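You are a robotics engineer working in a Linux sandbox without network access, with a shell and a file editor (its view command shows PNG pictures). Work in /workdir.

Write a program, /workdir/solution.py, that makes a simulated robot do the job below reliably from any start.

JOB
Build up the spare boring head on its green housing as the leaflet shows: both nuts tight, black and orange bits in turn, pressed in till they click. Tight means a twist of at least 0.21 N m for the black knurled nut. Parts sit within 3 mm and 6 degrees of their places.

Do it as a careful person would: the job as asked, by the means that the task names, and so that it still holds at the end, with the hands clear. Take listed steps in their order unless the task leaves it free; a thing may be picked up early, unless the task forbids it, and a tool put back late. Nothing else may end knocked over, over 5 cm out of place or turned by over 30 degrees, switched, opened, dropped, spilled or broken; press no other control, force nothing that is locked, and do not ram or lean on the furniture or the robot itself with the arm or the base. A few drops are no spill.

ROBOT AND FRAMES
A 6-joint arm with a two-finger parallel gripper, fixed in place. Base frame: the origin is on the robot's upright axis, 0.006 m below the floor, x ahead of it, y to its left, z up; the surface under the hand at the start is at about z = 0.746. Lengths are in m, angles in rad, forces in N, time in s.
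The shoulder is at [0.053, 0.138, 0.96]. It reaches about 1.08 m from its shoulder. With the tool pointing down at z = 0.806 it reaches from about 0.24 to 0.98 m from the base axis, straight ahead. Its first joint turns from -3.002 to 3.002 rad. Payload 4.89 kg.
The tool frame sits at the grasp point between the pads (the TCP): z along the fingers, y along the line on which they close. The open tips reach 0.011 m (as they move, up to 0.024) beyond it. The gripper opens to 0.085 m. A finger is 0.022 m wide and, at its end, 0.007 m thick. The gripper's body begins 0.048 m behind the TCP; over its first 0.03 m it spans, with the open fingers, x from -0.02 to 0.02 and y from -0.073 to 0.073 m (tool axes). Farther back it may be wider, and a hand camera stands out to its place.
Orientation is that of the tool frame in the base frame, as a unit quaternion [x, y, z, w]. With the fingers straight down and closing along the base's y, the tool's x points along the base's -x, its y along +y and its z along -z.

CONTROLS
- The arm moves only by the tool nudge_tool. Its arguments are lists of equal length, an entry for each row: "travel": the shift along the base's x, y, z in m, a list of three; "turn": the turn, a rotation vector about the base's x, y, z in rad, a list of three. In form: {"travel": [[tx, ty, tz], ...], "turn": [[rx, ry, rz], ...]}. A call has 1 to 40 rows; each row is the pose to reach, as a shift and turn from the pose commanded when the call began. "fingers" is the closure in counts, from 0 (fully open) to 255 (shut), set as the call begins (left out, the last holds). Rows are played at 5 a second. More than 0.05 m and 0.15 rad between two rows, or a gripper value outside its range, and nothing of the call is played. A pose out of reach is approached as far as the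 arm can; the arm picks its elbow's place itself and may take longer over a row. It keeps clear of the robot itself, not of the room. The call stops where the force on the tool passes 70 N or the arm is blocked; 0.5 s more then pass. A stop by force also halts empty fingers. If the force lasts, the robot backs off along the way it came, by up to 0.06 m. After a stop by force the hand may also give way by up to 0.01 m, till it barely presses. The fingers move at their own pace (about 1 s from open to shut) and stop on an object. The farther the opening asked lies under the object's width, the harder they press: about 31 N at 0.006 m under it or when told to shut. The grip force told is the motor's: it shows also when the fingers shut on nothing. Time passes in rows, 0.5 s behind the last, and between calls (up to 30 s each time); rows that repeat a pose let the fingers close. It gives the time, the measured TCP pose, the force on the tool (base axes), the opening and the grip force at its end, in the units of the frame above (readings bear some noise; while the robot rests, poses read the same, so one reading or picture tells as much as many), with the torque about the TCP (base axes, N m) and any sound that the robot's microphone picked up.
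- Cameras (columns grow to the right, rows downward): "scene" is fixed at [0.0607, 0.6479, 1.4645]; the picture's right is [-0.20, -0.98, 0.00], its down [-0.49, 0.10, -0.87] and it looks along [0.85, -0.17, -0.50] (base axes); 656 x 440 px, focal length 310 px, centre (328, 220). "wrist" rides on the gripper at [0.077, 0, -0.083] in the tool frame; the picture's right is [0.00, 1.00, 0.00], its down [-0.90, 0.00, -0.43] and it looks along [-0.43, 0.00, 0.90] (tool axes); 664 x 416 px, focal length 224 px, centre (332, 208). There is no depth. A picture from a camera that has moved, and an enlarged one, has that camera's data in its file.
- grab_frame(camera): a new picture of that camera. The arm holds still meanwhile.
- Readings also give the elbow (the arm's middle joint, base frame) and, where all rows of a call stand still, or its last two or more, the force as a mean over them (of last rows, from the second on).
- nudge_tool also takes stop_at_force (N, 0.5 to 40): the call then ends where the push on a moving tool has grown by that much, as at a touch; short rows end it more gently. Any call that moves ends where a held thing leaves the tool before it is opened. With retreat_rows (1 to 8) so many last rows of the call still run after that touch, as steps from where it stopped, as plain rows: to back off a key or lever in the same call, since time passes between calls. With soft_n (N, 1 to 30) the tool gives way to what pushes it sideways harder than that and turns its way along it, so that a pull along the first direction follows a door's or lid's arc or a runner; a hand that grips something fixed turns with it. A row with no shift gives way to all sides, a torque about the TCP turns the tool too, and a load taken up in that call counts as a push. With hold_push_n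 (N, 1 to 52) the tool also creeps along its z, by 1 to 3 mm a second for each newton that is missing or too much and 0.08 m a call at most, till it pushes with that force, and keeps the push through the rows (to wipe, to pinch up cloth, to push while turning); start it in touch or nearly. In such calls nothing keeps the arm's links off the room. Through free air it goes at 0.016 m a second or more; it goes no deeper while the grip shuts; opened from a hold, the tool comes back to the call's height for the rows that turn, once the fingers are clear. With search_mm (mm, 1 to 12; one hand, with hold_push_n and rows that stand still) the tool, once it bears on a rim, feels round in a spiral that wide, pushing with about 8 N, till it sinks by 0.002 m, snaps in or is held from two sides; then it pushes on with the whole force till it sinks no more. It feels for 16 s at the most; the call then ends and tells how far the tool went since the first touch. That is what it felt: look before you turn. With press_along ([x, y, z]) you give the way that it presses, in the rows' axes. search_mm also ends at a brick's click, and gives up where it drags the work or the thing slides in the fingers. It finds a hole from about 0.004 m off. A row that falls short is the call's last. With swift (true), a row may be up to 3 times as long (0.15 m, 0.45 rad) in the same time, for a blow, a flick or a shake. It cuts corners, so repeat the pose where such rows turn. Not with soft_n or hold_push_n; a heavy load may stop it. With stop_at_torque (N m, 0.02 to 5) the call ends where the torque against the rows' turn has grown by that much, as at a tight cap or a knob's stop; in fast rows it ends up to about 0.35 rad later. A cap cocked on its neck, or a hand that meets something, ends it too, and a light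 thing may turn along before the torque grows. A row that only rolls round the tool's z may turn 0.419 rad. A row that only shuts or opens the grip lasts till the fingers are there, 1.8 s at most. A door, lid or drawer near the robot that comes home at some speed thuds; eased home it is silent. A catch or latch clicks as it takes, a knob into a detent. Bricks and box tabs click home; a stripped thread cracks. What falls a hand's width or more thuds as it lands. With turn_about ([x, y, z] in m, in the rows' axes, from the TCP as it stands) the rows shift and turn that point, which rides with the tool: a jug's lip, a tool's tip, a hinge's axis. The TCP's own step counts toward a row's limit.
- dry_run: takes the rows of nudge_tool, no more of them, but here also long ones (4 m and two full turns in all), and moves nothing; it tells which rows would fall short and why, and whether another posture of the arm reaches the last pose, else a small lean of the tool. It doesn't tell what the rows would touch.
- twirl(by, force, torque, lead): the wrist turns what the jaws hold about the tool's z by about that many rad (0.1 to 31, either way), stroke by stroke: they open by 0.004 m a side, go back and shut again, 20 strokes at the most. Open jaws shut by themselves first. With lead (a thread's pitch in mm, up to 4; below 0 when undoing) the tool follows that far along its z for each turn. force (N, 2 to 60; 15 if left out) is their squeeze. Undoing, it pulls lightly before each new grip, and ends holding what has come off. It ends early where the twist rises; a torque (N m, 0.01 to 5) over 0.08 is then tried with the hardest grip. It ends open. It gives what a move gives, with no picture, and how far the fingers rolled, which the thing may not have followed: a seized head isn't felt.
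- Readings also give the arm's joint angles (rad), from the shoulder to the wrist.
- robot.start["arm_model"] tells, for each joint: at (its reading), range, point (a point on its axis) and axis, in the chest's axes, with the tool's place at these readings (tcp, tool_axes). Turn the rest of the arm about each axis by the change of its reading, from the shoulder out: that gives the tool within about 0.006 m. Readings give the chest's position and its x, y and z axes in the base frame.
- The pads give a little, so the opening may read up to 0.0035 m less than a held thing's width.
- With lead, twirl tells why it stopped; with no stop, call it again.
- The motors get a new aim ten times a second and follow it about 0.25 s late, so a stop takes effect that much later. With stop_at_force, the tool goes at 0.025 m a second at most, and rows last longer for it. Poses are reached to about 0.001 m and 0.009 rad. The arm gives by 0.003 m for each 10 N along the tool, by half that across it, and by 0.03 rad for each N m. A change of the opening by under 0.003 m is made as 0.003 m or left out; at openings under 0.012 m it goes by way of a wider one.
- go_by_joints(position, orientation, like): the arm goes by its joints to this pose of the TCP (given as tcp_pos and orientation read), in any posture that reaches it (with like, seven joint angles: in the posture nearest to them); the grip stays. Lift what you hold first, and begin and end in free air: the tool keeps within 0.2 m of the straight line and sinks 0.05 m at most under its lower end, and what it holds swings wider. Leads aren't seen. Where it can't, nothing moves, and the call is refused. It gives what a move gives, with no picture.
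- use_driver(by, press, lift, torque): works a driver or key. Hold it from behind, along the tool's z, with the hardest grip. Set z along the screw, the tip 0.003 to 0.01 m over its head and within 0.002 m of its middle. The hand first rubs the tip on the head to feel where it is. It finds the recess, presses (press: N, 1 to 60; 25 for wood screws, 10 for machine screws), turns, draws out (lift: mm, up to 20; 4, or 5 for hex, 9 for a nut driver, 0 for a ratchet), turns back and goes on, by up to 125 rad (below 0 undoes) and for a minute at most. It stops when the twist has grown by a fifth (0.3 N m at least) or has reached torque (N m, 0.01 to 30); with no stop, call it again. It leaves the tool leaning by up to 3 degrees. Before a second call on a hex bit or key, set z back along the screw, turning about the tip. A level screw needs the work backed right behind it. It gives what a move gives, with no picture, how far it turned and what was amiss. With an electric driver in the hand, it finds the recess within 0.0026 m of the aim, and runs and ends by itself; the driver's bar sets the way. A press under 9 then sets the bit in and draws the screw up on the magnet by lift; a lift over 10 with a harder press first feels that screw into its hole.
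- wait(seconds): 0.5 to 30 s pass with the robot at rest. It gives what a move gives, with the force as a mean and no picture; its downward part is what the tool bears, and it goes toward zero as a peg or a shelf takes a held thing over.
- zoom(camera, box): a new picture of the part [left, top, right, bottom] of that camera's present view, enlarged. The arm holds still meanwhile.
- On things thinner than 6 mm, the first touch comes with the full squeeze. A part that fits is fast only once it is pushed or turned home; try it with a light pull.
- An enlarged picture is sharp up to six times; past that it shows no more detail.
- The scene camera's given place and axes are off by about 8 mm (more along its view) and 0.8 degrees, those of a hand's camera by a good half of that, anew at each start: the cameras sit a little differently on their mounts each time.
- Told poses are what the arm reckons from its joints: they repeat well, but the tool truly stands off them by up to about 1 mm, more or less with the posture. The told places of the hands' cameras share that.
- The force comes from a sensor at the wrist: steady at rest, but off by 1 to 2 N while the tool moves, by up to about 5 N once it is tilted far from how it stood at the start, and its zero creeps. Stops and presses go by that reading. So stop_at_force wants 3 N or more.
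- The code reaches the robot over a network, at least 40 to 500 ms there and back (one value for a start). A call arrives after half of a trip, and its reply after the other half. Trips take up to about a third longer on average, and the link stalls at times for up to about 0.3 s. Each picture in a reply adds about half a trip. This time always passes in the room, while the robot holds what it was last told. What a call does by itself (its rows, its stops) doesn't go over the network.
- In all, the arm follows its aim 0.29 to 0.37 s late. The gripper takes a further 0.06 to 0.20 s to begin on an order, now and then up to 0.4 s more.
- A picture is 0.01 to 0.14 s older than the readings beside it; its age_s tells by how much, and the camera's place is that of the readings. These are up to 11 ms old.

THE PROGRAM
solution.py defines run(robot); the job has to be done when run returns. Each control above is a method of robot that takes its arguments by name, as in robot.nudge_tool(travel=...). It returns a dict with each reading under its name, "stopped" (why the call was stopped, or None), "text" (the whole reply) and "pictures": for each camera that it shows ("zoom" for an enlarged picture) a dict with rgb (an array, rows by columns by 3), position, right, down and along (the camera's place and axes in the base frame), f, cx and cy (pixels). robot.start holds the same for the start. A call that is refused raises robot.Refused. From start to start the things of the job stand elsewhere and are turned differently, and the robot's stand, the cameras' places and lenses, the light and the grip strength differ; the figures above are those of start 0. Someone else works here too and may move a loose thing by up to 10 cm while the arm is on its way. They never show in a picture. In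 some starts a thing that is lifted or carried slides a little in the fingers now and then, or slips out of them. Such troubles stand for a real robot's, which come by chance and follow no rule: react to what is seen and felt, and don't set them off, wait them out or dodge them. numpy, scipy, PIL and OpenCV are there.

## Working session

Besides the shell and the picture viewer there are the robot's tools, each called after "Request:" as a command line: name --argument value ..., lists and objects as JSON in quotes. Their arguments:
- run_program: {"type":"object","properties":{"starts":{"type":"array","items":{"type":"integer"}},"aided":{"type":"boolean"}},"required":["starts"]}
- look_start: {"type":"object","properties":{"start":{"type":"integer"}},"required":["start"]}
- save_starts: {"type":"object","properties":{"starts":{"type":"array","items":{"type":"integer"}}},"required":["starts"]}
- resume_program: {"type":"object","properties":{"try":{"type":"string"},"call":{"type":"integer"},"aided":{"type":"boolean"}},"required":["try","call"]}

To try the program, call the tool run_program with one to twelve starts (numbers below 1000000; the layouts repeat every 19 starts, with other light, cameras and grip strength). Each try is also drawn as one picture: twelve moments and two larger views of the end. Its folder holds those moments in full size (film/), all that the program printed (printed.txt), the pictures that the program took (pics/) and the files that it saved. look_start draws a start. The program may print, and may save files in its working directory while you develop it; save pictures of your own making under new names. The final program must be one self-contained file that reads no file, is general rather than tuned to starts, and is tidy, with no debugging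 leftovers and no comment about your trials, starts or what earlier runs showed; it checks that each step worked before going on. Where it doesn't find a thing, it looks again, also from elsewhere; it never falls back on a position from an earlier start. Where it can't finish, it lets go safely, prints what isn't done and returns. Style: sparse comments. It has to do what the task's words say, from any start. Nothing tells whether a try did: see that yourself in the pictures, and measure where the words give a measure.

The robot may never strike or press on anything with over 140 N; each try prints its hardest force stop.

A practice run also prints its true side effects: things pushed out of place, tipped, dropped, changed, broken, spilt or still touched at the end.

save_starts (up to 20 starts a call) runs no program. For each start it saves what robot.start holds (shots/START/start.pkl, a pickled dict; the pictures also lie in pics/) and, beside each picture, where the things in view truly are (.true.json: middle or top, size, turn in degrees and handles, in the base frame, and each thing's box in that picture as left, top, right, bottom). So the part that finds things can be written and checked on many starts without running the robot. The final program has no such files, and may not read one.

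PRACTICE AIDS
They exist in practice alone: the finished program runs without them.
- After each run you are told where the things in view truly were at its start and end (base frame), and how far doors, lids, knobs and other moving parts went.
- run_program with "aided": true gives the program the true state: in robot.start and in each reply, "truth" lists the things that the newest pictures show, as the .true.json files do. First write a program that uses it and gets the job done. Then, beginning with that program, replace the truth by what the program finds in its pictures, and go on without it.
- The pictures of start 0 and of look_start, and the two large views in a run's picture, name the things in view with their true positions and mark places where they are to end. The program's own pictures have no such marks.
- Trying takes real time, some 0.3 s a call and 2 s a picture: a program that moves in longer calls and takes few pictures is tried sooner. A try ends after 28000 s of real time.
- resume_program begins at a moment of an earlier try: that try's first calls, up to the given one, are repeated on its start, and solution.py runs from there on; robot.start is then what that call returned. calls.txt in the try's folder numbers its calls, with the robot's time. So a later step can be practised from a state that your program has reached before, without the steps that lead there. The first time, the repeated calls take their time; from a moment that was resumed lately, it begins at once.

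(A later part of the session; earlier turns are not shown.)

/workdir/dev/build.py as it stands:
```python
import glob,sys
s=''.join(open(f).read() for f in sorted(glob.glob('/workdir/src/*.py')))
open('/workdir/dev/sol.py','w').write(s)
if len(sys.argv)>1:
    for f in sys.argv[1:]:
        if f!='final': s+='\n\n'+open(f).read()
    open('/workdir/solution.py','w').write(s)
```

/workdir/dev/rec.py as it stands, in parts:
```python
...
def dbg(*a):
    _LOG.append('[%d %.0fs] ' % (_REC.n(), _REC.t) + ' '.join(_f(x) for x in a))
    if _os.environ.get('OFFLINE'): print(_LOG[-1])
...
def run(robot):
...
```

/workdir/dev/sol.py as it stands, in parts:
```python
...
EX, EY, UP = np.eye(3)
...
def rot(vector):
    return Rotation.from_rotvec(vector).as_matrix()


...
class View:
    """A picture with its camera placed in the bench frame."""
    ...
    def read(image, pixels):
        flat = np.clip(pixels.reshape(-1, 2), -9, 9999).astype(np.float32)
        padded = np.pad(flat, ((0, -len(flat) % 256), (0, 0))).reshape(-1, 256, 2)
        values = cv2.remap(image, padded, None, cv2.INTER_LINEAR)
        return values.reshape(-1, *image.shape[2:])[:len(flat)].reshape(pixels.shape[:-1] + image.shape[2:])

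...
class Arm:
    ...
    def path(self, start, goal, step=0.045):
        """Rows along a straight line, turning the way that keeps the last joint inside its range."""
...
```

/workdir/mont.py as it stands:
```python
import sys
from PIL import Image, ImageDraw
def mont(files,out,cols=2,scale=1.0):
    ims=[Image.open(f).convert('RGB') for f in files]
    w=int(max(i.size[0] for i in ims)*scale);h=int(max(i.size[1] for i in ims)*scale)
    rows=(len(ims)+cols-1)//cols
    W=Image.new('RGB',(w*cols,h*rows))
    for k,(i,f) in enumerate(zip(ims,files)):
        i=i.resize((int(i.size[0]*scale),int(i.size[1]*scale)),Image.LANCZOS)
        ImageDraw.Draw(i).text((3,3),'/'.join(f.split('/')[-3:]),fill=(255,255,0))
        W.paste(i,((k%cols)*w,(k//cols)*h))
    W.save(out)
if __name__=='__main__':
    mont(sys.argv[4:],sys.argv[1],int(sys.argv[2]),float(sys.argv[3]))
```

View /workdir/a.png

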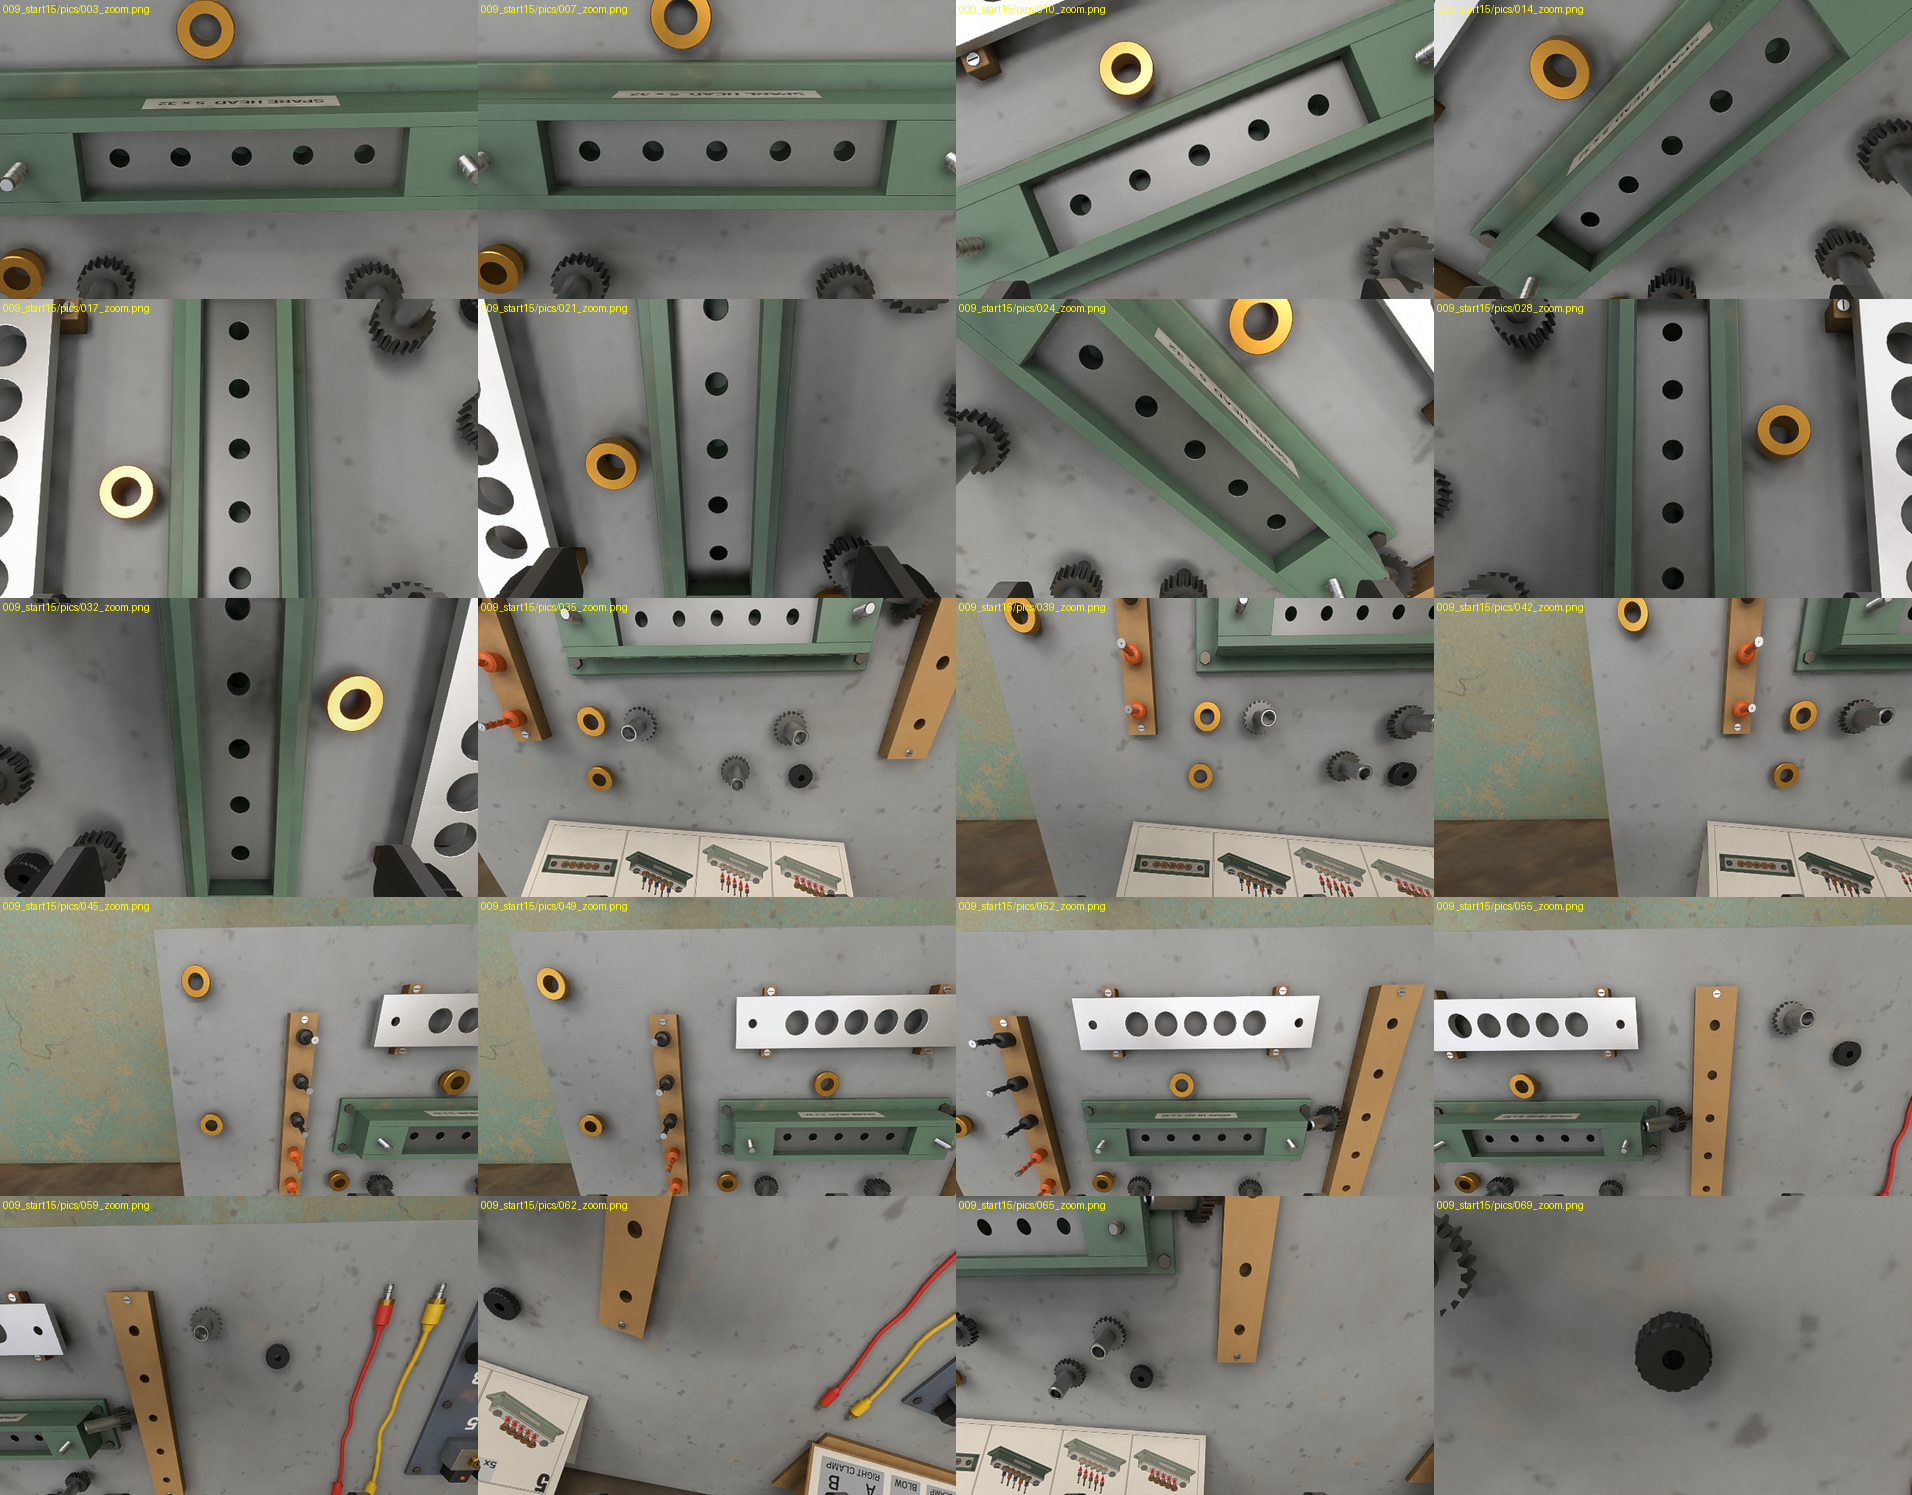

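Request:
run_program --starts '[0,2,3,4,5,6,7,8,10,11,13,14]' --aided true

```text
start 0: the program ran to its end; ended at 81 s after 105 calls; force stops 0; side effects: none; picture: runs/010_start0/film.png
truly, at the start (base frame, m): geared spindle middle [0.768, 0.612, 0.781], turned -112.0 degrees; geared spindle middle [0.777, 0.353, 0.781], turned -75.0 degrees; geared spindle middle [0.627, 0.448, 0.781], turned -87.0 degrees; geared spindle middle [0.782, 0.689, 0.781], turned -92.0 degrees; geared spindle middle [0.684, 0.579, 0.781], turned 43.0 degrees; head cover middle [0.543, 0.33, 0.767], turned -92.0 degrees; bronze bush middle [0.819, 0.07, 0.755], turned 64.0 degrees; bronze bush middle [0.478, 0.298, 0.755], turned -97.0 degrees; bronze bush middle [0.65, 0.027, 0.755], turned 51.0 degrees; bronze bush middle [0.605, 0.26, 0.755], turned 92.0 degrees; bronze bush middle [0.769, 0.179, 0.755], turned -158.0 degrees; black knurled nut middle [0.583, 0.717, 0.754], turned 152.0 degrees; black knurled nut middle [0.781, 0.472, 0.754], turned -73.0 degrees; black boring bit middle [0.549, 0.12, 0.788], turned -92.0 degrees; orange boring bit middle [0.693, 0.114, 0.788], turned -92.0 degrees; black boring bit middle [0.597, 0.118, 0.788], turned -92.0 degrees
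truly, at the end (base frame, m): geared spindle middle [0.768, 0.612, 0.781], turned -112.0 degrees; geared spindle middle [0.777, 0.353, 0.781], turned -75.0 degrees; geared spindle middle [0.627, 0.448, 0.781], turned -87.0 degrees; geared spindle middle [0.782, 0.689, 0.781], turned -92.0 degrees; geared spindle middle [0.684, 0.579, 0.781], turned 43.0 degrees; head cover middle [0.543, 0.33, 0.767], turned -92.0 degrees; bronze bush middle [0.819, 0.07, 0.755], turned 64.0 degrees; bronze bush middle [0.478, 0.298, 0.755], turned -97.0 degrees; bronze bush middle [0.65, 0.027, 0.755], turned 51.0 degrees; bronze bush middle [0.605, 0.26, 0.755], turned 92.0 degrees; bronze bush middle [0.769, 0.179, 0.755], turned -158.0 degrees; black knurled nut middle [0.583, 0.717, 0.754], turned 152.0 degrees; black knurled nut middle [0.781, 0.472, 0.754], turned -73.0 degrees; black boring bit middle [0.549, 0.12, 0.788], turned -92.0 degrees; orange boring bit middle [0.693, 0.114, 0.788], turned -92.0 degrees; black boring bit middle [0.597, 0.118, 0.788], turned -92.0 degrees
calls 105 time 81.3 cpu 3

start 2: the program ran to its end; ended at 107 s after 108 calls; force stops 0; side effects: none; picture: runs/010_start2/film.png
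truly, at the start (base frame, m): geared spindle middle [0.806, 0.336, 0.784], turned -139.0 degrees; geared spindle middle [0.864, 0.67, 0.784], turned 103.0 degrees; geared spindle middle [0.878, 0.58, 0.784], turned 146.0 degrees; geared spindle middle [0.641, 0.374, 0.784], turned -122.0 degrees; geared spindle middle [0.806, 0.464, 0.784], turned 135.0 degrees; head cover middle [0.568, 0.327, 0.77], turned -92.0 degrees; bronze bush middle [0.601, 0.062, 0.758], turned -102.0 degrees; bronze bush middle [0.788, 0.199, 0.758], turned 147.0 degrees; bronze bush middle [0.745, -0.008, 0.758], turned -155.0 degrees; bronze bush middle [0.52, 0.037, 0.758], turned 163.0 degrees; bronze bush middle [0.823, 0.025, 0.758], turned -78.0 degrees; black knurled nut middle [0.749, 0.654, 0.757], turned -36.0 degrees; black boring bit middle [0.575, 0.116, 0.791], turned -92.0 degrees; orange boring bit middle [0.719, 0.112, 0.791], turned -92.0 degrees; black boring bit middle [0.623, 0.115, 0.791], turned -92.0 degrees; orange boring bit middle [0.767, 0.11, 0.791], turned -92.0 degrees
truly, at the end (base frame, m): geared spindle middle [0.806, 0.336, 0.784], turned -139.0 degrees; geared spindle middle [0.641, 0.374, 0.784], turned -122.0 degrees; geared spindle middle [0.806, 0.464, 0.784], turned 135.0 degrees; head cover middle [0.568, 0.327, 0.77], turned -92.0 degrees; bronze bush middle [0.601, 0.062, 0.758], turned -102.0 degrees; bronze bush middle [0.788, 0.199, 0.758], turned 147.0 degrees; bronze bush middle [0.745, -0.008, 0.758], turned -155.0 degrees; bronze bush middle [0.52, 0.037, 0.758], turned 163.0 degrees; bronze bush middle [0.823, 0.025, 0.758], turned -78.0 degrees; black boring bit middle [0.575, 0.116, 0.791], turned -92.0 degrees; orange boring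 bit middle [0.719, 0.112, 0.791], turned -92.0 degrees; black boring bit middle [0.623, 0.115, 0.791], turned -92.0 degrees; orange boring bit middle [0.767, 0.11, 0.791], turned -92.0 degrees; black boring bit middle [0.671, 0.113, 0.791], turned -92.0 degrees; leaflet middle [0.983, 0.262, 0.882], turned -98.0 degrees
calls 108 time 106.3 cpu 3

start 3: the program ran to its end; ended at 115 s after 105 calls; force stops 0; side effects: none; picture: runs/010_start3/film.png
truly, at the start (base frame, m): geared spindle middle [0.793, 0.626, 0.771], turned 91.0 degrees; geared spindle middle [0.825, 0.307, 0.771], turned 111.0 degrees; geared spindle middle [0.727, 0.653, 0.771], turned 100.0 degrees; geared spindle middle [0.837, 0.552, 0.771], turned -45.0 degrees; geared spindle middle [0.757, 0.216, 0.771], turned -134.0 degrees; head cover middle [0.571, 0.296, 0.757], turned -86.0 degrees; bronze bush middle [0.641, 0.161, 0.746], turned 173.0 degrees; bronze bush middle [0.853, -0.012, 0.746], turned 97.0 degrees; bronze bush middle [0.674, -0.014, 0.746], turned -20.0 degrees; bronze bush middle [0.796, 0.356, 0.746], turned 87.0 degrees; bronze bush middle [0.837, 0.219, 0.746], turned 32.0 degrees; black knurled nut middle [0.542, 0.617, 0.745], turned -108.0 degrees; black knurled nut middle [0.614, 0.66, 0.745], turned -164.0 degrees; black boring bit middle [0.6, 0.087, 0.778], turned -86.0 degrees; orange boring bit middle [0.744, 0.097, 0.778], turned -86.0 degrees; black boring bit middle [0.648, 0.091, 0.778], turned -86.0 degrees
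truly, at the end (base frame, m): geared spindle middle [0.793, 0.626, 0.771], turned 91.0 degrees; geared spindle middle [0.825, 0.307, 0.771], turned 111.0 degrees; geared spindle middle [0.727, 0.653, 0.771], turned 100.0 degrees; geared spindle middle [0.837, 0.552, 0.771], turned -45.0 degrees; geared spindle middle [0.757, 0.216, 0.771], turned -134.0 degrees; head cover middle [0.571, 0.296, 0.757], turned -86.0 degrees; bronze bush middle [0.641, 0.161, 0.746], turned 173.0 degrees; bronze bush middle [0.853, -0.012, 0.746], turned 97.0 degrees; bronze bush middle [0.674, -0.014, 0.746], turned -20.0 degrees; bronze bush middle [0.796, 0.356, 0.746], turned 87.0 degrees; bronze bush middle [0.837, 0.219, 0.746], turned 32.0 degrees; black knurled nut middle [0.542, 0.617, 0.745], turned -108.0 degrees; black knurled nut middle [0.614, 0.66, 0.745], turned -164.0 degrees; black boring bit middle [0.6, 0.087, 0.778], turned -86.0 degrees; orange boring bit middle [0.744, 0.097, 0.778], turned -86.0 degrees; black boring bit middle [0.648, 0.091, 0.778], turned -86.0 degrees
calls 105 time 114.8 cpu 3

start 4: the program ran to its end; ended at 83 s after 105 calls; force stops 0; side effects: none; picture: runs/010_start4/film.png
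truly, at the start (base frame, m): geared spindle middle [0.793, 0.417, 0.769], turned 53.0 degrees; geared spindle middle [0.484, 0.468, 0.769], turned -11.0 degrees; geared spindle middle [0.586, 0.651, 0.769], turned -111.0 degrees; geared spindle middle [0.714, 0.61, 0.769], turned 156.0 degrees; geared spindle middle [0.641, 0.591, 0.769], turned 2.0 degrees; head cover middle [0.536, 0.304, 0.755], turned -92.0 degrees; bronze bush middle [0.794, 0.091, 0.743], turned 1.0 degrees; bronze bush middle [0.742, -0.031, 0.743], turned 53.0 degrees; bronze bush middle [0.608, 0.27, 0.743], turned -36.0 degrees; bronze bush middle [0.794, 0.252, 0.743], turned 46.0 degrees; bronze bush middle [0.737, 0.274, 0.743], turned -124.0 degrees; black knurled nut middle [0.811, 0.616, 0.742], turned -2.0 degrees; black knurled nut middle [0.81, 0.327, 0.742], turned 132.0 degrees; black boring bit middle [0.541, 0.094, 0.776], turned -92.0 degrees; orange boring bit middle [0.685, 0.087, 0.776], turned -92.0 degrees; black boring bit middle [0.589, 0.091, 0.776], turned -92.0 degrees
truly, at the end (base frame, m): geared spindle middle [0.793, 0.417, 0.769], turned 53.0 degrees; geared spindle middle [0.484, 0.468, 0.769], turned -11.0 degrees; geared spindle middle [0.586, 0.651, 0.769], turned -111.0 degrees; geared spindle middle [0.714, 0.61, 0.769], turned 156.0 degrees; geared spindle middle [0.641, 0.591, 0.769], turned 2.0 degrees; head cover middle [0.536, 0.304, 0.755], turned -92.0 degrees; bronze bush middle [0.794, 0.091, 0.743], turned 1.0 degrees; bronze bush middle [0.742, -0.031, 0.743], turned 53.0 degrees; bronze bush middle [0.608, 0.27, 0.743], turned -36.0 degrees; bronze bush middle [0.794, 0.252, 0.743], turned 46.0 degrees; bronze bush middle [0.737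, 0.274, 0.743], turned -124.0 degrees; black knurled nut middle [0.811, 0.616, 0.742], turned -2.0 degrees; black knurled nut middle [0.81, 0.327, 0.742], turned 132.0 degrees; black boring bit middle [0.541, 0.094, 0.776], turned -92.0 degrees; orange boring bit middle [0.685, 0.087, 0.776], turned -92.0 degrees; black boring bit middle [0.589, 0.091, 0.776], turned -92.0 degrees
calls 105 time 82.9 cpu 3

start 5: the program ran to its end; ended at 93 s after 105 calls; force stops 0; side effects: none; picture: runs/010_start5/film.png
truly, at the start (base frame, m): geared spindle middle [0.414, 0.431, 0.779], turned -14.0 degrees; geared spindle middle [0.773, 0.461, 0.779], turned -179.0 degrees; geared spindle middle [0.537, 0.653, 0.779], turned 20.0 degrees; geared spindle middle [0.542, 0.595, 0.779], turned -49.0 degrees; geared spindle middle [0.524, 0.524, 0.779], turned -126.0 degrees; head cover middle [0.475, 0.23, 0.765], turned -87.0 degrees; bronze bush middle [0.689, 0.184, 0.754], turned 132.0 degrees; bronze bush middle [0.78, 0.092, 0.754], turned -79.0 degrees; bronze bush middle [0.696, 0.252, 0.754], turned -180.0 degrees; bronze bush middle [0.68, -0.08, 0.754], turned -112.0 degrees; bronze bush middle [0.748, 0.201, 0.754], turned 93.0 degrees; black knurled nut middle [0.694, 0.396, 0.753], turned -12.0 degrees; black knurled nut middle [0.768, 0.302, 0.753], turned -75.0 degrees; black boring bit middle [0.5, 0.021, 0.786], turned -87.0 degrees; orange boring bit middle [0.644, 0.029, 0.786], turned -87.0 degrees; black boring bit middle [0.548, 0.024, 0.786], turned -87.0 degrees
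truly, at the end (base frame, m): geared spindle middle [0.414, 0.431, 0.779], turned -14.0 degrees; geared spindle middle [0.773, 0.461, 0.779], turned -179.0 degrees; geared spindle middle [0.537, 0.653, 0.779], turned 20.0 degrees; geared spindle middle [0.542, 0.595, 0.779], turned -49.0 degrees; geared spindle middle [0.524, 0.524, 0.779], turned -126.0 degrees; head cover middle [0.475, 0.23, 0.765], turned -87.0 degrees; bronze bush middle [0.689, 0.184, 0.754], turned 132.0 degrees; bronze bush middle [0.78, 0.092, 0.754], turned -79.0 degrees; bronze bush middle [0.696, 0.252, 0.754], turned -180.0 degrees; bronze bush middle [0.68, -0.08, 0.754], turned -112.0 degrees; bronze bush middle [0.748, 0.201, 0.754], turned 93.0 degrees; black knurled nut middle [0.694, 0.396, 0.753], turned -12.0 degrees; black knurled nut middle [0.768, 0.302, 0.753], turned -75.0 degrees; black boring bit middle [0.5, 0.021, 0.786], turned -87.0 degrees; orange boring bit middle [0.644, 0.029, 0.786], turned -87.0 degrees; black boring bit middle [0.548, 0.024, 0.786], turned -87.0 degrees
calls 105 time 92.6 cpu 3

start 6: the program ran to its end; ended at 90 s after 105 calls; force stops 0; side effects: none; picture: runs/010_start6/film.png
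truly, at the start (base frame, m): geared spindle middle [0.826, 0.529, 0.775], turned -51.0 degrees; geared spindle middle [0.658, 0.677, 0.775], turned -143.0 degrees; geared spindle middle [0.782, 0.335, 0.775], turned -45.0 degrees; geared spindle middle [0.595, 0.317, 0.775], turned 11.0 degrees; geared spindle middle [0.729, 0.616, 0.775], turned 86.0 degrees; head cover middle [0.531, 0.287, 0.761], turned -90.0 degrees; bronze bush middle [0.575, 0.122, 0.749], turned 145.0 degrees; bronze bush middle [0.486, 0.112, 0.749], turned 37.0 degrees; bronze bush middle [0.76, 0.266, 0.749], turned -43.0 degrees; bronze bush middle [0.709, 0.002, 0.749], turned 75.0 degrees; bronze bush middle [0.64, -0.044, 0.749], turned 144.0 degrees; black knurled nut middle [0.662, 0.608, 0.748], turned -77.0 degrees; black knurled nut middle [0.749, 0.394, 0.748], turned -24.0 degrees; black boring bit middle [0.544, 0.077, 0.782], turned -90.0 degrees; orange boring bit middle [0.688, 0.077, 0.782], turned -90.0 degrees; black boring bit middle [0.592, 0.077, 0.782], turned -90.0 degrees
truly, at the end (base frame, m): geared spindle middle [0.595, 0.317, 0.775], turned 11.0 degrees; geared spindle middle [0.729, 0.616, 0.775], turned 86.0 degrees; head cover middle [0.531, 0.287, 0.761], turned -90.0 degrees; bronze bush middle [0.575, 0.122, 0.749], turned 145.0 degrees; bronze bush middle [0.486, 0.112, 0.749], turned 37.0 degrees; bronze bush middle [0.709, 0.002, 0.749], turned 75.0 degrees; bronze bush middle [0.64, -0.044, 0.749], turned 144.0 degrees; black knurled nut middle [0.662, 0.608, 0.748], turned -77.0 degrees; black boring bit middle [0.544, 0.077, 0.782], turned -90.0 degrees; orange boring bit middle [0.688, 0.077, 0.782], turned -90.0 degrees; black boring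 bit middle [0.592, 0.077, 0.782], turned -90.0 degrees; orange boring bit middle [0.736, 0.077, 0.782], turned -90.0 degrees; black boring bit middle [0.64, 0.077, 0.782], turned -90.0 degrees; leaflet middle [0.967, 0.248, 0.872], turned -96.0 degrees
calls 105 time 89.5 cpu 3

start 7: the program ran to its end; ended at 91 s after 105 calls; force stops 0; side effects: none; picture: runs/010_start7/film.png
truly, at the start (base frame, m): geared spindle middle [0.627, 0.621, 0.781], turned -106.0 degrees; geared spindle middle [0.765, 0.322, 0.781], turned -179.0 degrees; geared spindle middle [0.607, 0.413, 0.781], turned 161.0 degrees; geared spindle middle [0.518, 0.665, 0.781], turned -76.0 degrees; geared spindle middle [0.757, 0.434, 0.781], turned -30.0 degrees; head cover middle [0.54, 0.341, 0.767], turned -91.0 degrees; bronze bush middle [0.569, 0.044, 0.756], turned -40.0 degrees; bronze bush middle [0.743, 0.21, 0.756], turned -111.0 degrees; bronze bush middle [0.498, 0.162, 0.756], turned 35.0 degrees; bronze bush middle [0.488, 0.089, 0.756], turned -169.0 degrees; bronze bush middle [0.594, 0.185, 0.756], turned -6.0 degrees; black knurled nut middle [0.627, 0.699, 0.755], turned -22.0 degrees; black knurled nut middle [0.479, 0.385, 0.755], turned -115.0 degrees; black boring bit middle [0.549, 0.131, 0.788], turned -91.0 degrees; orange boring bit middle [0.693, 0.127, 0.788], turned -91.0 degrees; black boring bit middle [0.597, 0.13, 0.788], turned -91.0 degrees
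truly, at the end (base frame, m): geared spindle middle [0.627, 0.621, 0.781], turned -106.0 degrees; geared spindle middle [0.765, 0.322, 0.781], turned -179.0 degrees; geared spindle middle [0.607, 0.413, 0.781], turned 161.0 degrees; geared spindle middle [0.518, 0.665, 0.781], turned -76.0 degrees; head cover middle [0.54, 0.341, 0.767], turned -91.0 degrees; bronze bush middle [0.569, 0.044, 0.756], turned -40.0 degrees; bronze bush middle [0.743, 0.21, 0.756], turned -111.0 degrees; bronze bush middle [0.498, 0.162, 0.756], turned 35.0 degrees; bronze bush middle [0.488, 0.089, 0.756], turned -169.0 degrees; bronze bush middle [0.594, 0.185, 0.756], turned -6.0 degrees; black knurled nut middle [0.627, 0.699, 0.755], turned -22.0 degrees; black knurled nut middle [0.479, 0.385, 0.755], turned -115.0 degrees; black boring bit middle [0.549, 0.131, 0.788], turned -91.0 degrees; orange boring bit middle [0.693, 0.127, 0.788], turned -91.0 degrees; black boring bit middle [0.597, 0.13, 0.788], turned -91.0 degrees; orange boring bit middle [0.741, 0.126, 0.788], turned -91.0 degrees
calls 105 time 91.0 cpu 3

start 8: the program ran to its end; ended at 105 s after 105 calls; force stops 0; side effects: none; picture: runs/010_start8/film.png
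truly, at the start (base frame, m): geared spindle middle [0.653, 0.57, 0.774], turned -72.0 degrees; geared spindle middle [0.483, 0.354, 0.774], turned -31.0 degrees; geared spindle middle [0.595, 0.499, 0.774], turned -92.0 degrees; geared spindle middle [0.574, 0.158, 0.774], turned -73.0 degrees; geared spindle middle [0.655, 0.462, 0.774], turned 167.0 degrees; head cover middle [0.512, 0.183, 0.76], turned -95.0 degrees; bronze bush middle [0.443, -0.046, 0.748], turned 95.0 degrees; bronze bush middle [0.565, 0.022, 0.748], turned 67.0 degrees; bronze bush middle [0.773, 0.001, 0.748], turned 79.0 degrees; bronze bush middle [0.725, -0.164, 0.748], turned 130.0 degrees; bronze bush middle [0.441, 0.111, 0.748], turned 122.0 degrees; black knurled nut middle [0.716, 0.133, 0.747], turned 58.0 degrees; black knurled nut middle [0.746, 0.254, 0.747], turned 170.0 degrees; black boring bit middle [0.507, -0.027, 0.781], turned -95.0 degrees; orange boring bit middle [0.651, -0.04, 0.781], turned -95.0 degrees; black boring bit middle [0.555, -0.031, 0.781], turned -95.0 degrees
truly, at the end (base frame, m): geared spindle middle [0.653, 0.57, 0.774], turned -72.0 degrees; geared spindle middle [0.483, 0.354, 0.774], turned -31.0 degrees; geared spindle middle [0.595, 0.499, 0.774], turned -92.0 degrees; geared spindle middle [0.574, 0.158, 0.774], turned -73.0 degrees; geared spindle middle [0.655, 0.462, 0.774], turned 167.0 degrees; head cover middle [0.512, 0.183, 0.76], turned -95.0 degrees; bronze bush middle [0.443, -0.046, 0.748], turned 95.0 degrees; bronze bush middle [0.565, 0.022, 0.748], turned 67.0 degrees; bronze bush middle [0.773, 0.001, 0.748], turned 79.0 degrees; bronze bush middle [0.725, -0.164, 0.748], turned 130.0 degrees; bronze bush middle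 [0.441, 0.111, 0.748], turned 122.0 degrees; black knurled nut middle [0.716, 0.133, 0.747], turned 58.0 degrees; black knurled nut middle [0.746, 0.254, 0.747], turned 170.0 degrees; black boring bit middle [0.507, -0.027, 0.781], turned -95.0 degrees; orange boring bit middle [0.651, -0.04, 0.781], turned -95.0 degrees; black boring bit middle [0.555, -0.031, 0.781], turned -95.0 degrees
calls 105 time 104.1 cpu 3

start 10: the program ran to its end; ended at 81 s after 105 calls; force stops 0; side effects: none; picture: runs/010_start10/film.png
truly, at the start (base frame, m): geared spindle middle [0.519, 0.313, 0.785], turned 131.0 degrees; geared spindle middle [0.769, 0.34, 0.785], turned 79.0 degrees; geared spindle middle [0.836, 0.556, 0.785], turned -148.0 degrees; geared spindle middle [0.758, 0.216, 0.785], turned -15.0 degrees; geared spindle middle [0.835, 0.339, 0.785], turned 117.0 degrees; head cover middle [0.581, 0.262, 0.771], turned -90.0 degrees; bronze bush middle [0.679, -0.092, 0.759], turned -2.0 degrees; bronze bush middle [0.518, -0.069, 0.759], turned 47.0 degrees; bronze bush middle [0.658, 0.0, 0.759], turned -64.0 degrees; bronze bush middle [0.861, 0.103, 0.759], turned -40.0 degrees; bronze bush middle [0.861, 0.044, 0.759], turned 68.0 degrees; black knurled nut middle [0.612, 0.54, 0.758], turned -101.0 degrees; black knurled nut middle [0.65, 0.329, 0.758], turned 161.0 degrees; black boring bit middle [0.594, 0.052, 0.792], turned -90.0 degrees; orange boring bit middle [0.738, 0.051, 0.792], turned -90.0 degrees; black boring bit middle [0.642, 0.052, 0.792], turned -90.0 degrees
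truly, at the end (base frame, m): geared spindle middle [0.769, 0.34, 0.785], turned 79.0 degrees; geared spindle middle [0.836, 0.556, 0.785], turned -148.0 degrees; geared spindle middle [0.758, 0.216, 0.785], turned -15.0 degrees; head cover middle [0.581, 0.262, 0.771], turned -90.0 degrees; bronze bush middle [0.679, -0.092, 0.759], turned -2.0 degrees; bronze bush middle [0.518, -0.069, 0.759], turned 47.0 degrees; bronze bush middle [0.658, 0.0, 0.759], turned -64.0 degrees; bronze bush middle [0.861, 0.103, 0.759], turned -40.0 degrees; bronze bush middle [0.861, 0.044, 0.759], turned 68.0 degrees; black knurled nut middle [0.65, 0.329, 0.758], turned 161.0 degrees; black boring bit middle [0.594, 0.052, 0.792], turned -90.0 degrees; orange boring bit middle [0.738, 0.051, 0.792], turned -90.0 degrees; black boring bit middle [0.642, 0.052, 0.792], turned -90.0 degrees; orange boring bit middle [0.786, 0.051, 0.792], turned -90.0 degrees; black boring bit middle [0.69, 0.052, 0.792], turned -90.0 degrees; leaflet middle [1.01, 0.183, 0.882], turned -90.0 degrees
calls 105 time 80.8 cpu 3

start 11: the program ran to its end; ended at 87 s after 108 calls; force stops 0; side effects: none; picture: runs/010_start11/film.png
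truly, at the start (base frame, m): geared spindle middle [0.604, 0.335, 0.778], turned -28.0 degrees; geared spindle middle [0.588, 0.159, 0.778], turned 22.0 degrees; geared spindle middle [0.471, 0.633, 0.778], turned -159.0 degrees; geared spindle middle [0.521, 0.546, 0.778], turned -166.0 degrees; geared spindle middle [0.798, 0.171, 0.778], turned -162.0 degrees; head cover middle [0.521, 0.258, 0.764], turned -90.0 degrees; bronze bush middle [0.651, -0.035, 0.752], turned -68.0 degrees; bronze bush middle [0.588, 0.244, 0.752], turned -164.0 degrees; bronze bush middle [0.911, 0.002, 0.752], turned 19.0 degrees; bronze bush middle [0.806, 0.076, 0.752], turned -116.0 degrees; bronze bush middle [0.536, -0.008, 0.752], turned -66.0 degrees; black knurled nut middle [0.726, 0.629, 0.752], turned 154.0 degrees; black boring bit middle [0.535, 0.048, 0.785], turned -90.0 degrees; orange boring bit middle [0.679, 0.048, 0.785], turned -90.0 degrees; black boring bit middle [0.583, 0.048, 0.785], turned -90.0 degrees; orange boring bit middle [0.727, 0.048, 0.785], turned -90.0 degrees
truly, at the end (base frame, m): geared spindle middle [0.604, 0.335, 0.778], turned -28.0 degrees; geared spindle middle [0.588, 0.159, 0.778], turned 22.0 degrees; geared spindle middle [0.471, 0.633, 0.778], turned -159.0 degrees; geared spindle middle [0.521, 0.546, 0.778], turned -166.0 degrees; geared spindle middle [0.798, 0.171, 0.778], turned -162.0 degrees; head cover middle [0.521, 0.258, 0.764], turned -90.0 degrees; bronze bush middle [0.651, -0.035, 0.752], turned -68.0 degrees; bronze bush middle [0.588, 0.244, 0.752], turned -164.0 degrees; bronze bush middle [0.911, 0.002, 0.752], turned 19.0 degrees; bronze bush middle [0.806, 0.076, 0.752], turned -116.0 degrees; bronze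 bush middle [0.536, -0.008, 0.752], turned -66.0 degrees; black boring bit middle [0.535, 0.048, 0.785], turned -90.0 degrees; orange boring bit middle [0.679, 0.048, 0.785], turned -90.0 degrees; black boring bit middle [0.583, 0.048, 0.785], turned -90.0 degrees; orange boring bit middle [0.727, 0.048, 0.785], turned -90.0 degrees; black boring bit middle [0.631, 0.048, 0.785], turned -90.0 degrees
calls 108 time 86.4 cpu 3

start 13: the program ran to its end; ended at 97 s after 105 calls; force stops 0; side effects: none; picture: runs/010_start13/film.png
truly, at the start (base frame, m): geared spindle middle [0.48, 0.552, 0.777], turned -33.0 degrees; geared spindle middle [0.366, 0.338, 0.777], turned -102.0 degrees; geared spindle middle [0.55, 0.572, 0.777], turned -103.0 degrees; geared spindle middle [0.444, 0.631, 0.777], turned -177.0 degrees; geared spindle middle [0.633, 0.572, 0.777], turned -28.0 degrees; head cover middle [0.433, 0.255, 0.763], turned -92.0 degrees; bronze bush middle [0.646, 0.17, 0.752], turned -80.0 degrees; bronze bush middle [0.708, -0.04, 0.752], turned 71.0 degrees; bronze bush middle [0.661, 0.093, 0.752], turned -108.0 degrees; bronze bush middle [0.658, 0.232, 0.752], turned 38.0 degrees; bronze bush middle [0.426, -0.03, 0.752], turned -93.0 degrees; black knurled nut middle [0.386, 0.452, 0.751], turned -158.0 degrees; black knurled nut middle [0.698, 0.339, 0.751], turned 104.0 degrees; black boring bit middle [0.441, 0.045, 0.784], turned -92.0 degrees; orange boring bit middle [0.585, 0.041, 0.784], turned -92.0 degrees; black boring bit middle [0.489, 0.043, 0.784], turned -92.0 degrees
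truly, at the end (base frame, m): geared spindle middle [0.48, 0.552, 0.777], turned -33.0 degrees; geared spindle middle [0.366, 0.338, 0.777], turned -102.0 degrees; geared spindle middle [0.55, 0.572, 0.777], turned -103.0 degrees; head cover middle [0.433, 0.255, 0.763], turned -92.0 degrees; bronze bush middle [0.646, 0.17, 0.752], turned -80.0 degrees; bronze bush middle [0.708, -0.04, 0.752], turned 71.0 degrees; bronze bush middle [0.661, 0.093, 0.752], turned -108.0 degrees; bronze bush middle [0.658, 0.232, 0.752], turned 38.0 degrees; bronze bush middle [0.426, -0.03, 0.752], turned -93.0 degrees; black knurled nut middle [0.386, 0.452, 0.751], turned -158.0 degrees; black knurled nut middle [0.698, 0.339, 0.751], turned 104.0 degrees; black boring bit middle [0.441, 0.045, 0.784], turned -92.0 degrees; orange boring bit middle [0.585, 0.041, 0.784], turned -92.0 degrees; black boring bit middle [0.489, 0.043, 0.784], turned -92.0 degrees; orange boring bit middle [0.633, 0.039, 0.784], turned -92.0 degrees; black boring bit middle [0.537, 0.042, 0.784], turned -92.0 degrees
calls 105 time 96.7 cpu 3

start 14: the program ran to its end; ended at 127 s after 105 calls; force stops 0; side effects: none; picture: runs/010_start14/film.png
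truly, at the start (base frame, m): geared spindle middle [0.469, 0.403, 0.782], turned -58.0 degrees; geared spindle middle [0.426, 0.672, 0.782], turned 110.0 degrees; geared spindle middle [0.681, 0.281, 0.782], turned 73.0 degrees; geared spindle middle [0.606, 0.263, 0.782], turned 45.0 degrees; geared spindle middle [0.575, 0.475, 0.782], turned 178.0 degrees; head cover middle [0.415, 0.296, 0.768], turned -83.0 degrees; bronze bush middle [0.64, 0.009, 0.756], turned -90.0 degrees; bronze bush middle [0.725, 0.043, 0.756], turned -176.0 degrees; bronze bush middle [0.399, 0.114, 0.756], turned 162.0 degrees; bronze bush middle [0.578, 0.148, 0.756], turned -172.0 degrees; bronze bush middle [0.712, 0.192, 0.756], turned -179.0 degrees; black knurled nut middle [0.651, 0.469, 0.755], turned 49.0 degrees; black knurled nut middle [0.428, 0.599, 0.755], turned -102.0 degrees; black boring bit middle [0.454, 0.089, 0.789], turned -83.0 degrees; orange boring bit middle [0.597, 0.106, 0.789], turned -83.0 degrees; black boring bit middle [0.501, 0.095, 0.789], turned -83.0 degrees
truly, at the end (base frame, m): geared spindle middle [0.469, 0.403, 0.782], turned -58.0 degrees; geared spindle middle [0.426, 0.672, 0.782], turned 110.0 degrees; geared spindle middle [0.681, 0.281, 0.782], turned 73.0 degrees; geared spindle middle [0.606, 0.263, 0.782], turned 45.0 degrees; geared spindle middle [0.575, 0.475, 0.782], turned 178.0 degrees; head cover middle [0.415, 0.296, 0.768], turned -83.0 degrees; bronze bush middle [0.64, 0.009, 0.756], turned -90.0 degrees; bronze bush middle [0.725, 0.043, 0.756], turned -176.0 degrees; bronze bush middle [0.399, 0.114, 0.756], turned 162.0 degrees; bronze bush middle [0.578, 0.148, 0.756], turned -172.0 degrees; bronze bush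 middle [0.712, 0.192, 0.756], turned -179.0 degrees; black knurled nut middle [0.651, 0.469, 0.755], turned 49.0 degrees; black knurled nut middle [0.428, 0.599, 0.755], turned -102.0 degrees; black boring bit middle [0.454, 0.089, 0.789], turned -83.0 degrees; orange boring bit middle [0.597, 0.106, 0.789], turned -83.0 degrees; black boring bit middle [0.501, 0.095, 0.789], turned -83.0 degrees
calls 105 time 126.6 cpu 3
```

```bash
cd /workdir; cat > dev/data.py <<'E'
import sys,glob,pickle,subprocess
subprocess.run(['python3','/workdir/dev/build.py'])
sys.path.insert(0,'/workdir/dev')
from sol import *
import sol
np.set_printoptions(suppress=True,linewidth=200)
def load_events(path):
    ev = pickle.load(open(path, 'rb'))
    for e in ev:
        if e[0] != 'note':
            for p in e[2]['pictures'].values(): p['rgb'] = cv2.imdecode(p['rgb'], cv2.IMREAD_COLOR)
    return ev
class D:
    def __init__(s,d):
        s.d=d; ev=load_events(d+'/events.pkl'); s.ev=ev; s.survey=[]; s.close=[]; s.all={}
        for e in ev:
            if e[0]=='note':
                if e[1]=='cal': s.frame,s.mount=e[2]['frame'],e[2]['mount']
                if e[1]=='survey': s.survey.append(View(pic,s.frame,s.mount))
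                if e[1]=='close': s.close.append((View(pic,s.frame,s.mount),e[2]['t']))
                if e[1]=='truth': s.T=e[2]['T']
            else:
                for t in e[2].get('truth') or []: s.all[t['name'],tuple(t['centre'])]=t
                for p in e[2]['pictures'].values(): pic=p
    def loc(s,t): return rot(-UP*s.frame[3])@(np.array(t['centre'])-s.frame[:3])
DIRS=sorted(glob.glob('/workdir/runs/009_*')+glob.glob('/workdir/runs/010_*'),key=lambda d:int(d.split('start')[1]))
def save(ims,out,cols,scale=1):
    ims=[cv2.resize(np.clip(i,0,255).astype(np.uint8),None,fx=scale,fy=scale,interpolation=cv2.INTER_AREA) for i in ims]
    h=max(i.shape[0] for i in ims);w=max(i.shape[1] for i in ims)
    W=np.zeros((h*((len(ims)+cols-1)//cols),w*cols,3),np.uint8)
    for k,i in enumerate(ims):
        if i.ndim==2: i=i[...,None]
        W[k//cols*h:k//cols*h+i.shape[0],k%cols*w:k%cols*w+i.shape[1]]=i
    cv2.imwrite('/workdir/'+out,W[...,::-1])
E
cat > dev/t1.py <<'E'
from data import *
for d in DIRS:
    x=D(d)
    L=[t for t in x.all.values() if t['name']=='leaflet'][0]
    others=[(t['name'],(x.loc(t)*1000).round().tolist(),t['size']) for t in x.all.values() if not any(k in t['name'] for k in ('spindle', 'nut', 'bush', 'bit', 'cover','leaflet'))]
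    print(d[-8:],len(x.T),'leaf',(x.loc(L)*1000).round(),L['size'],round(L['yaw']-np.degrees(x.frame[3]),1),'z',np.mean([t['foot_top_z'][0]-x.frame[2] for t in x.T if t['tilt']==0 and ('bush' in t['name'] or 'nut' in t['name'])]).round(4), 'cover',[(x.loc(t)*1000).round(1) for t in x.T if 'cover' in t['name']], open(d+'/dbg.txt').read().count('cannot'), len([1 for t in x.all.values() if any(k in t['name'] for k in ('spindle', 'nut', 'bush', 'bit', 'cover'))]))
    if d.endswith('t0'): print(others)
    else: print([o for o in others if 'red' in o[0] or 'card' in o[0] or 'sign' in o[0]])
    print([(t['name'],(x.loc(t)*1000).round(),t['tilt']) for t in x.T if t['tilt']>0 or len(x.T)>18 and 'bit' not in t['name'] and 'bush' not in t['name']])
E
cd dev && python3 t1.py; grep -h -v '\] [45] \|scene\|wrist' ../runs/010*/dbg.txt
```

```text
Traceback (most recent call last):
  File "/workdir/dev/t1.py", line 4, in <module>
    L=[t for t in x.all.values() if t['name']=='leaflet'][0]
      ~~~~~~~~~~~~~~~~~~~~~~~~~~~~~~~~~~~~~~~~~~~~~~~~~~~^^^
IndexError: list index out of range
```

```bash
cd /workdir/dev && cat > t1.py <<'E'
from data import *
for d in DIRS:
    x=D(d)
    L=[((x.loc(L)*1000).round(),L['size'],round(L['yaw']-np.degrees(x.frame[3]),1)) for L in x.all.values() if L['name']=='leaflet']
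    print(d[-8:],len(x.T),L,'z',np.mean([t['foot_top_z'][0]-x.frame[2] for t in x.T if t['tilt']==0 and ('bush' in t['name'] or 'nut' in t['name'])]).round(4), 'cover',[(x.loc(t)*1000).round(1) for t in x.T if 'cover' in t['name']], len(x.all),[(t['name'],(x.loc(t)*1000).round(),t['tilt']) for t in x.T if t['tilt']>0])
E
python3 t1.py; cd ..; python3 mont.py a.png 4 0.72 $(ls runs/010_start2/pics/*zoom.png | sed -n 10,19p) $(ls runs/010_start11/pics/*zoom.png | sed -n 10,19p)
```

```text
0_start0 16 [] z 0.0001 cover [array([   0.8, -130.4,   21.1])] 16 []
9_start1 16 [] z 0.0003 cover [array([   0.1, -130.3,   21.3])] 16 [('bronze bush', array([ 44., -52.,  10.]), 1)]
0_start2 17 [] z -0.0004 cover [array([   0.2, -130.1,   20.6])] 17 []
0_start3 16 [] z 0.0003 cover [array([  -0.1, -130.4,   20.6])] 16 []
0_start4 16 [] z 0.0002 cover [array([  -0.3, -130.3,   21.2])] 16 []
0_start5 16 [] z 0.0003 cover [array([   1.7, -130.4,   20.6])] 16 []
0_start6 16 [] z 0.0002 cover [array([   1.5, -130.1,   21.2])] 16 []
0_start7 16 [] z 0.0005 cover [array([  -0.6, -130.4,   20.8])] 16 []
0_start8 16 [] z 0.0004 cover [array([   0.2, -130.1,   21.4])] 16 []
9_start9 16 [] z 0.0007 cover [array([   1.2, -131. ,   21.7])] 16 [('geared spindle', array([-233.,  184.,   19.]), 77)]
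_start10 16 [] z 0.0009 cover [array([   0.9, -129.6,   21.9])] 16 []
_start11 17 [] z -0.0001 cover [array([   0.4, -129.5,   20.9])] 17 []
_start12 16 [] z 0.0005 cover [array([  -0.4, -129.8,   21.5])] 16 []
_start13 16 [] z -0.0001 cover [array([   1.7, -129.4,   20.9])] 16 []
_start14 16 [] z -0.0 cover [array([  -0.7, -129.8,   21. ])] 16 []
_start15 16 [] z -0.0 cover [array([  -0. , -130.5,   21. ])] 16 [('geared spindle', array([-163.,  -16.,   23.]), 55)]
```

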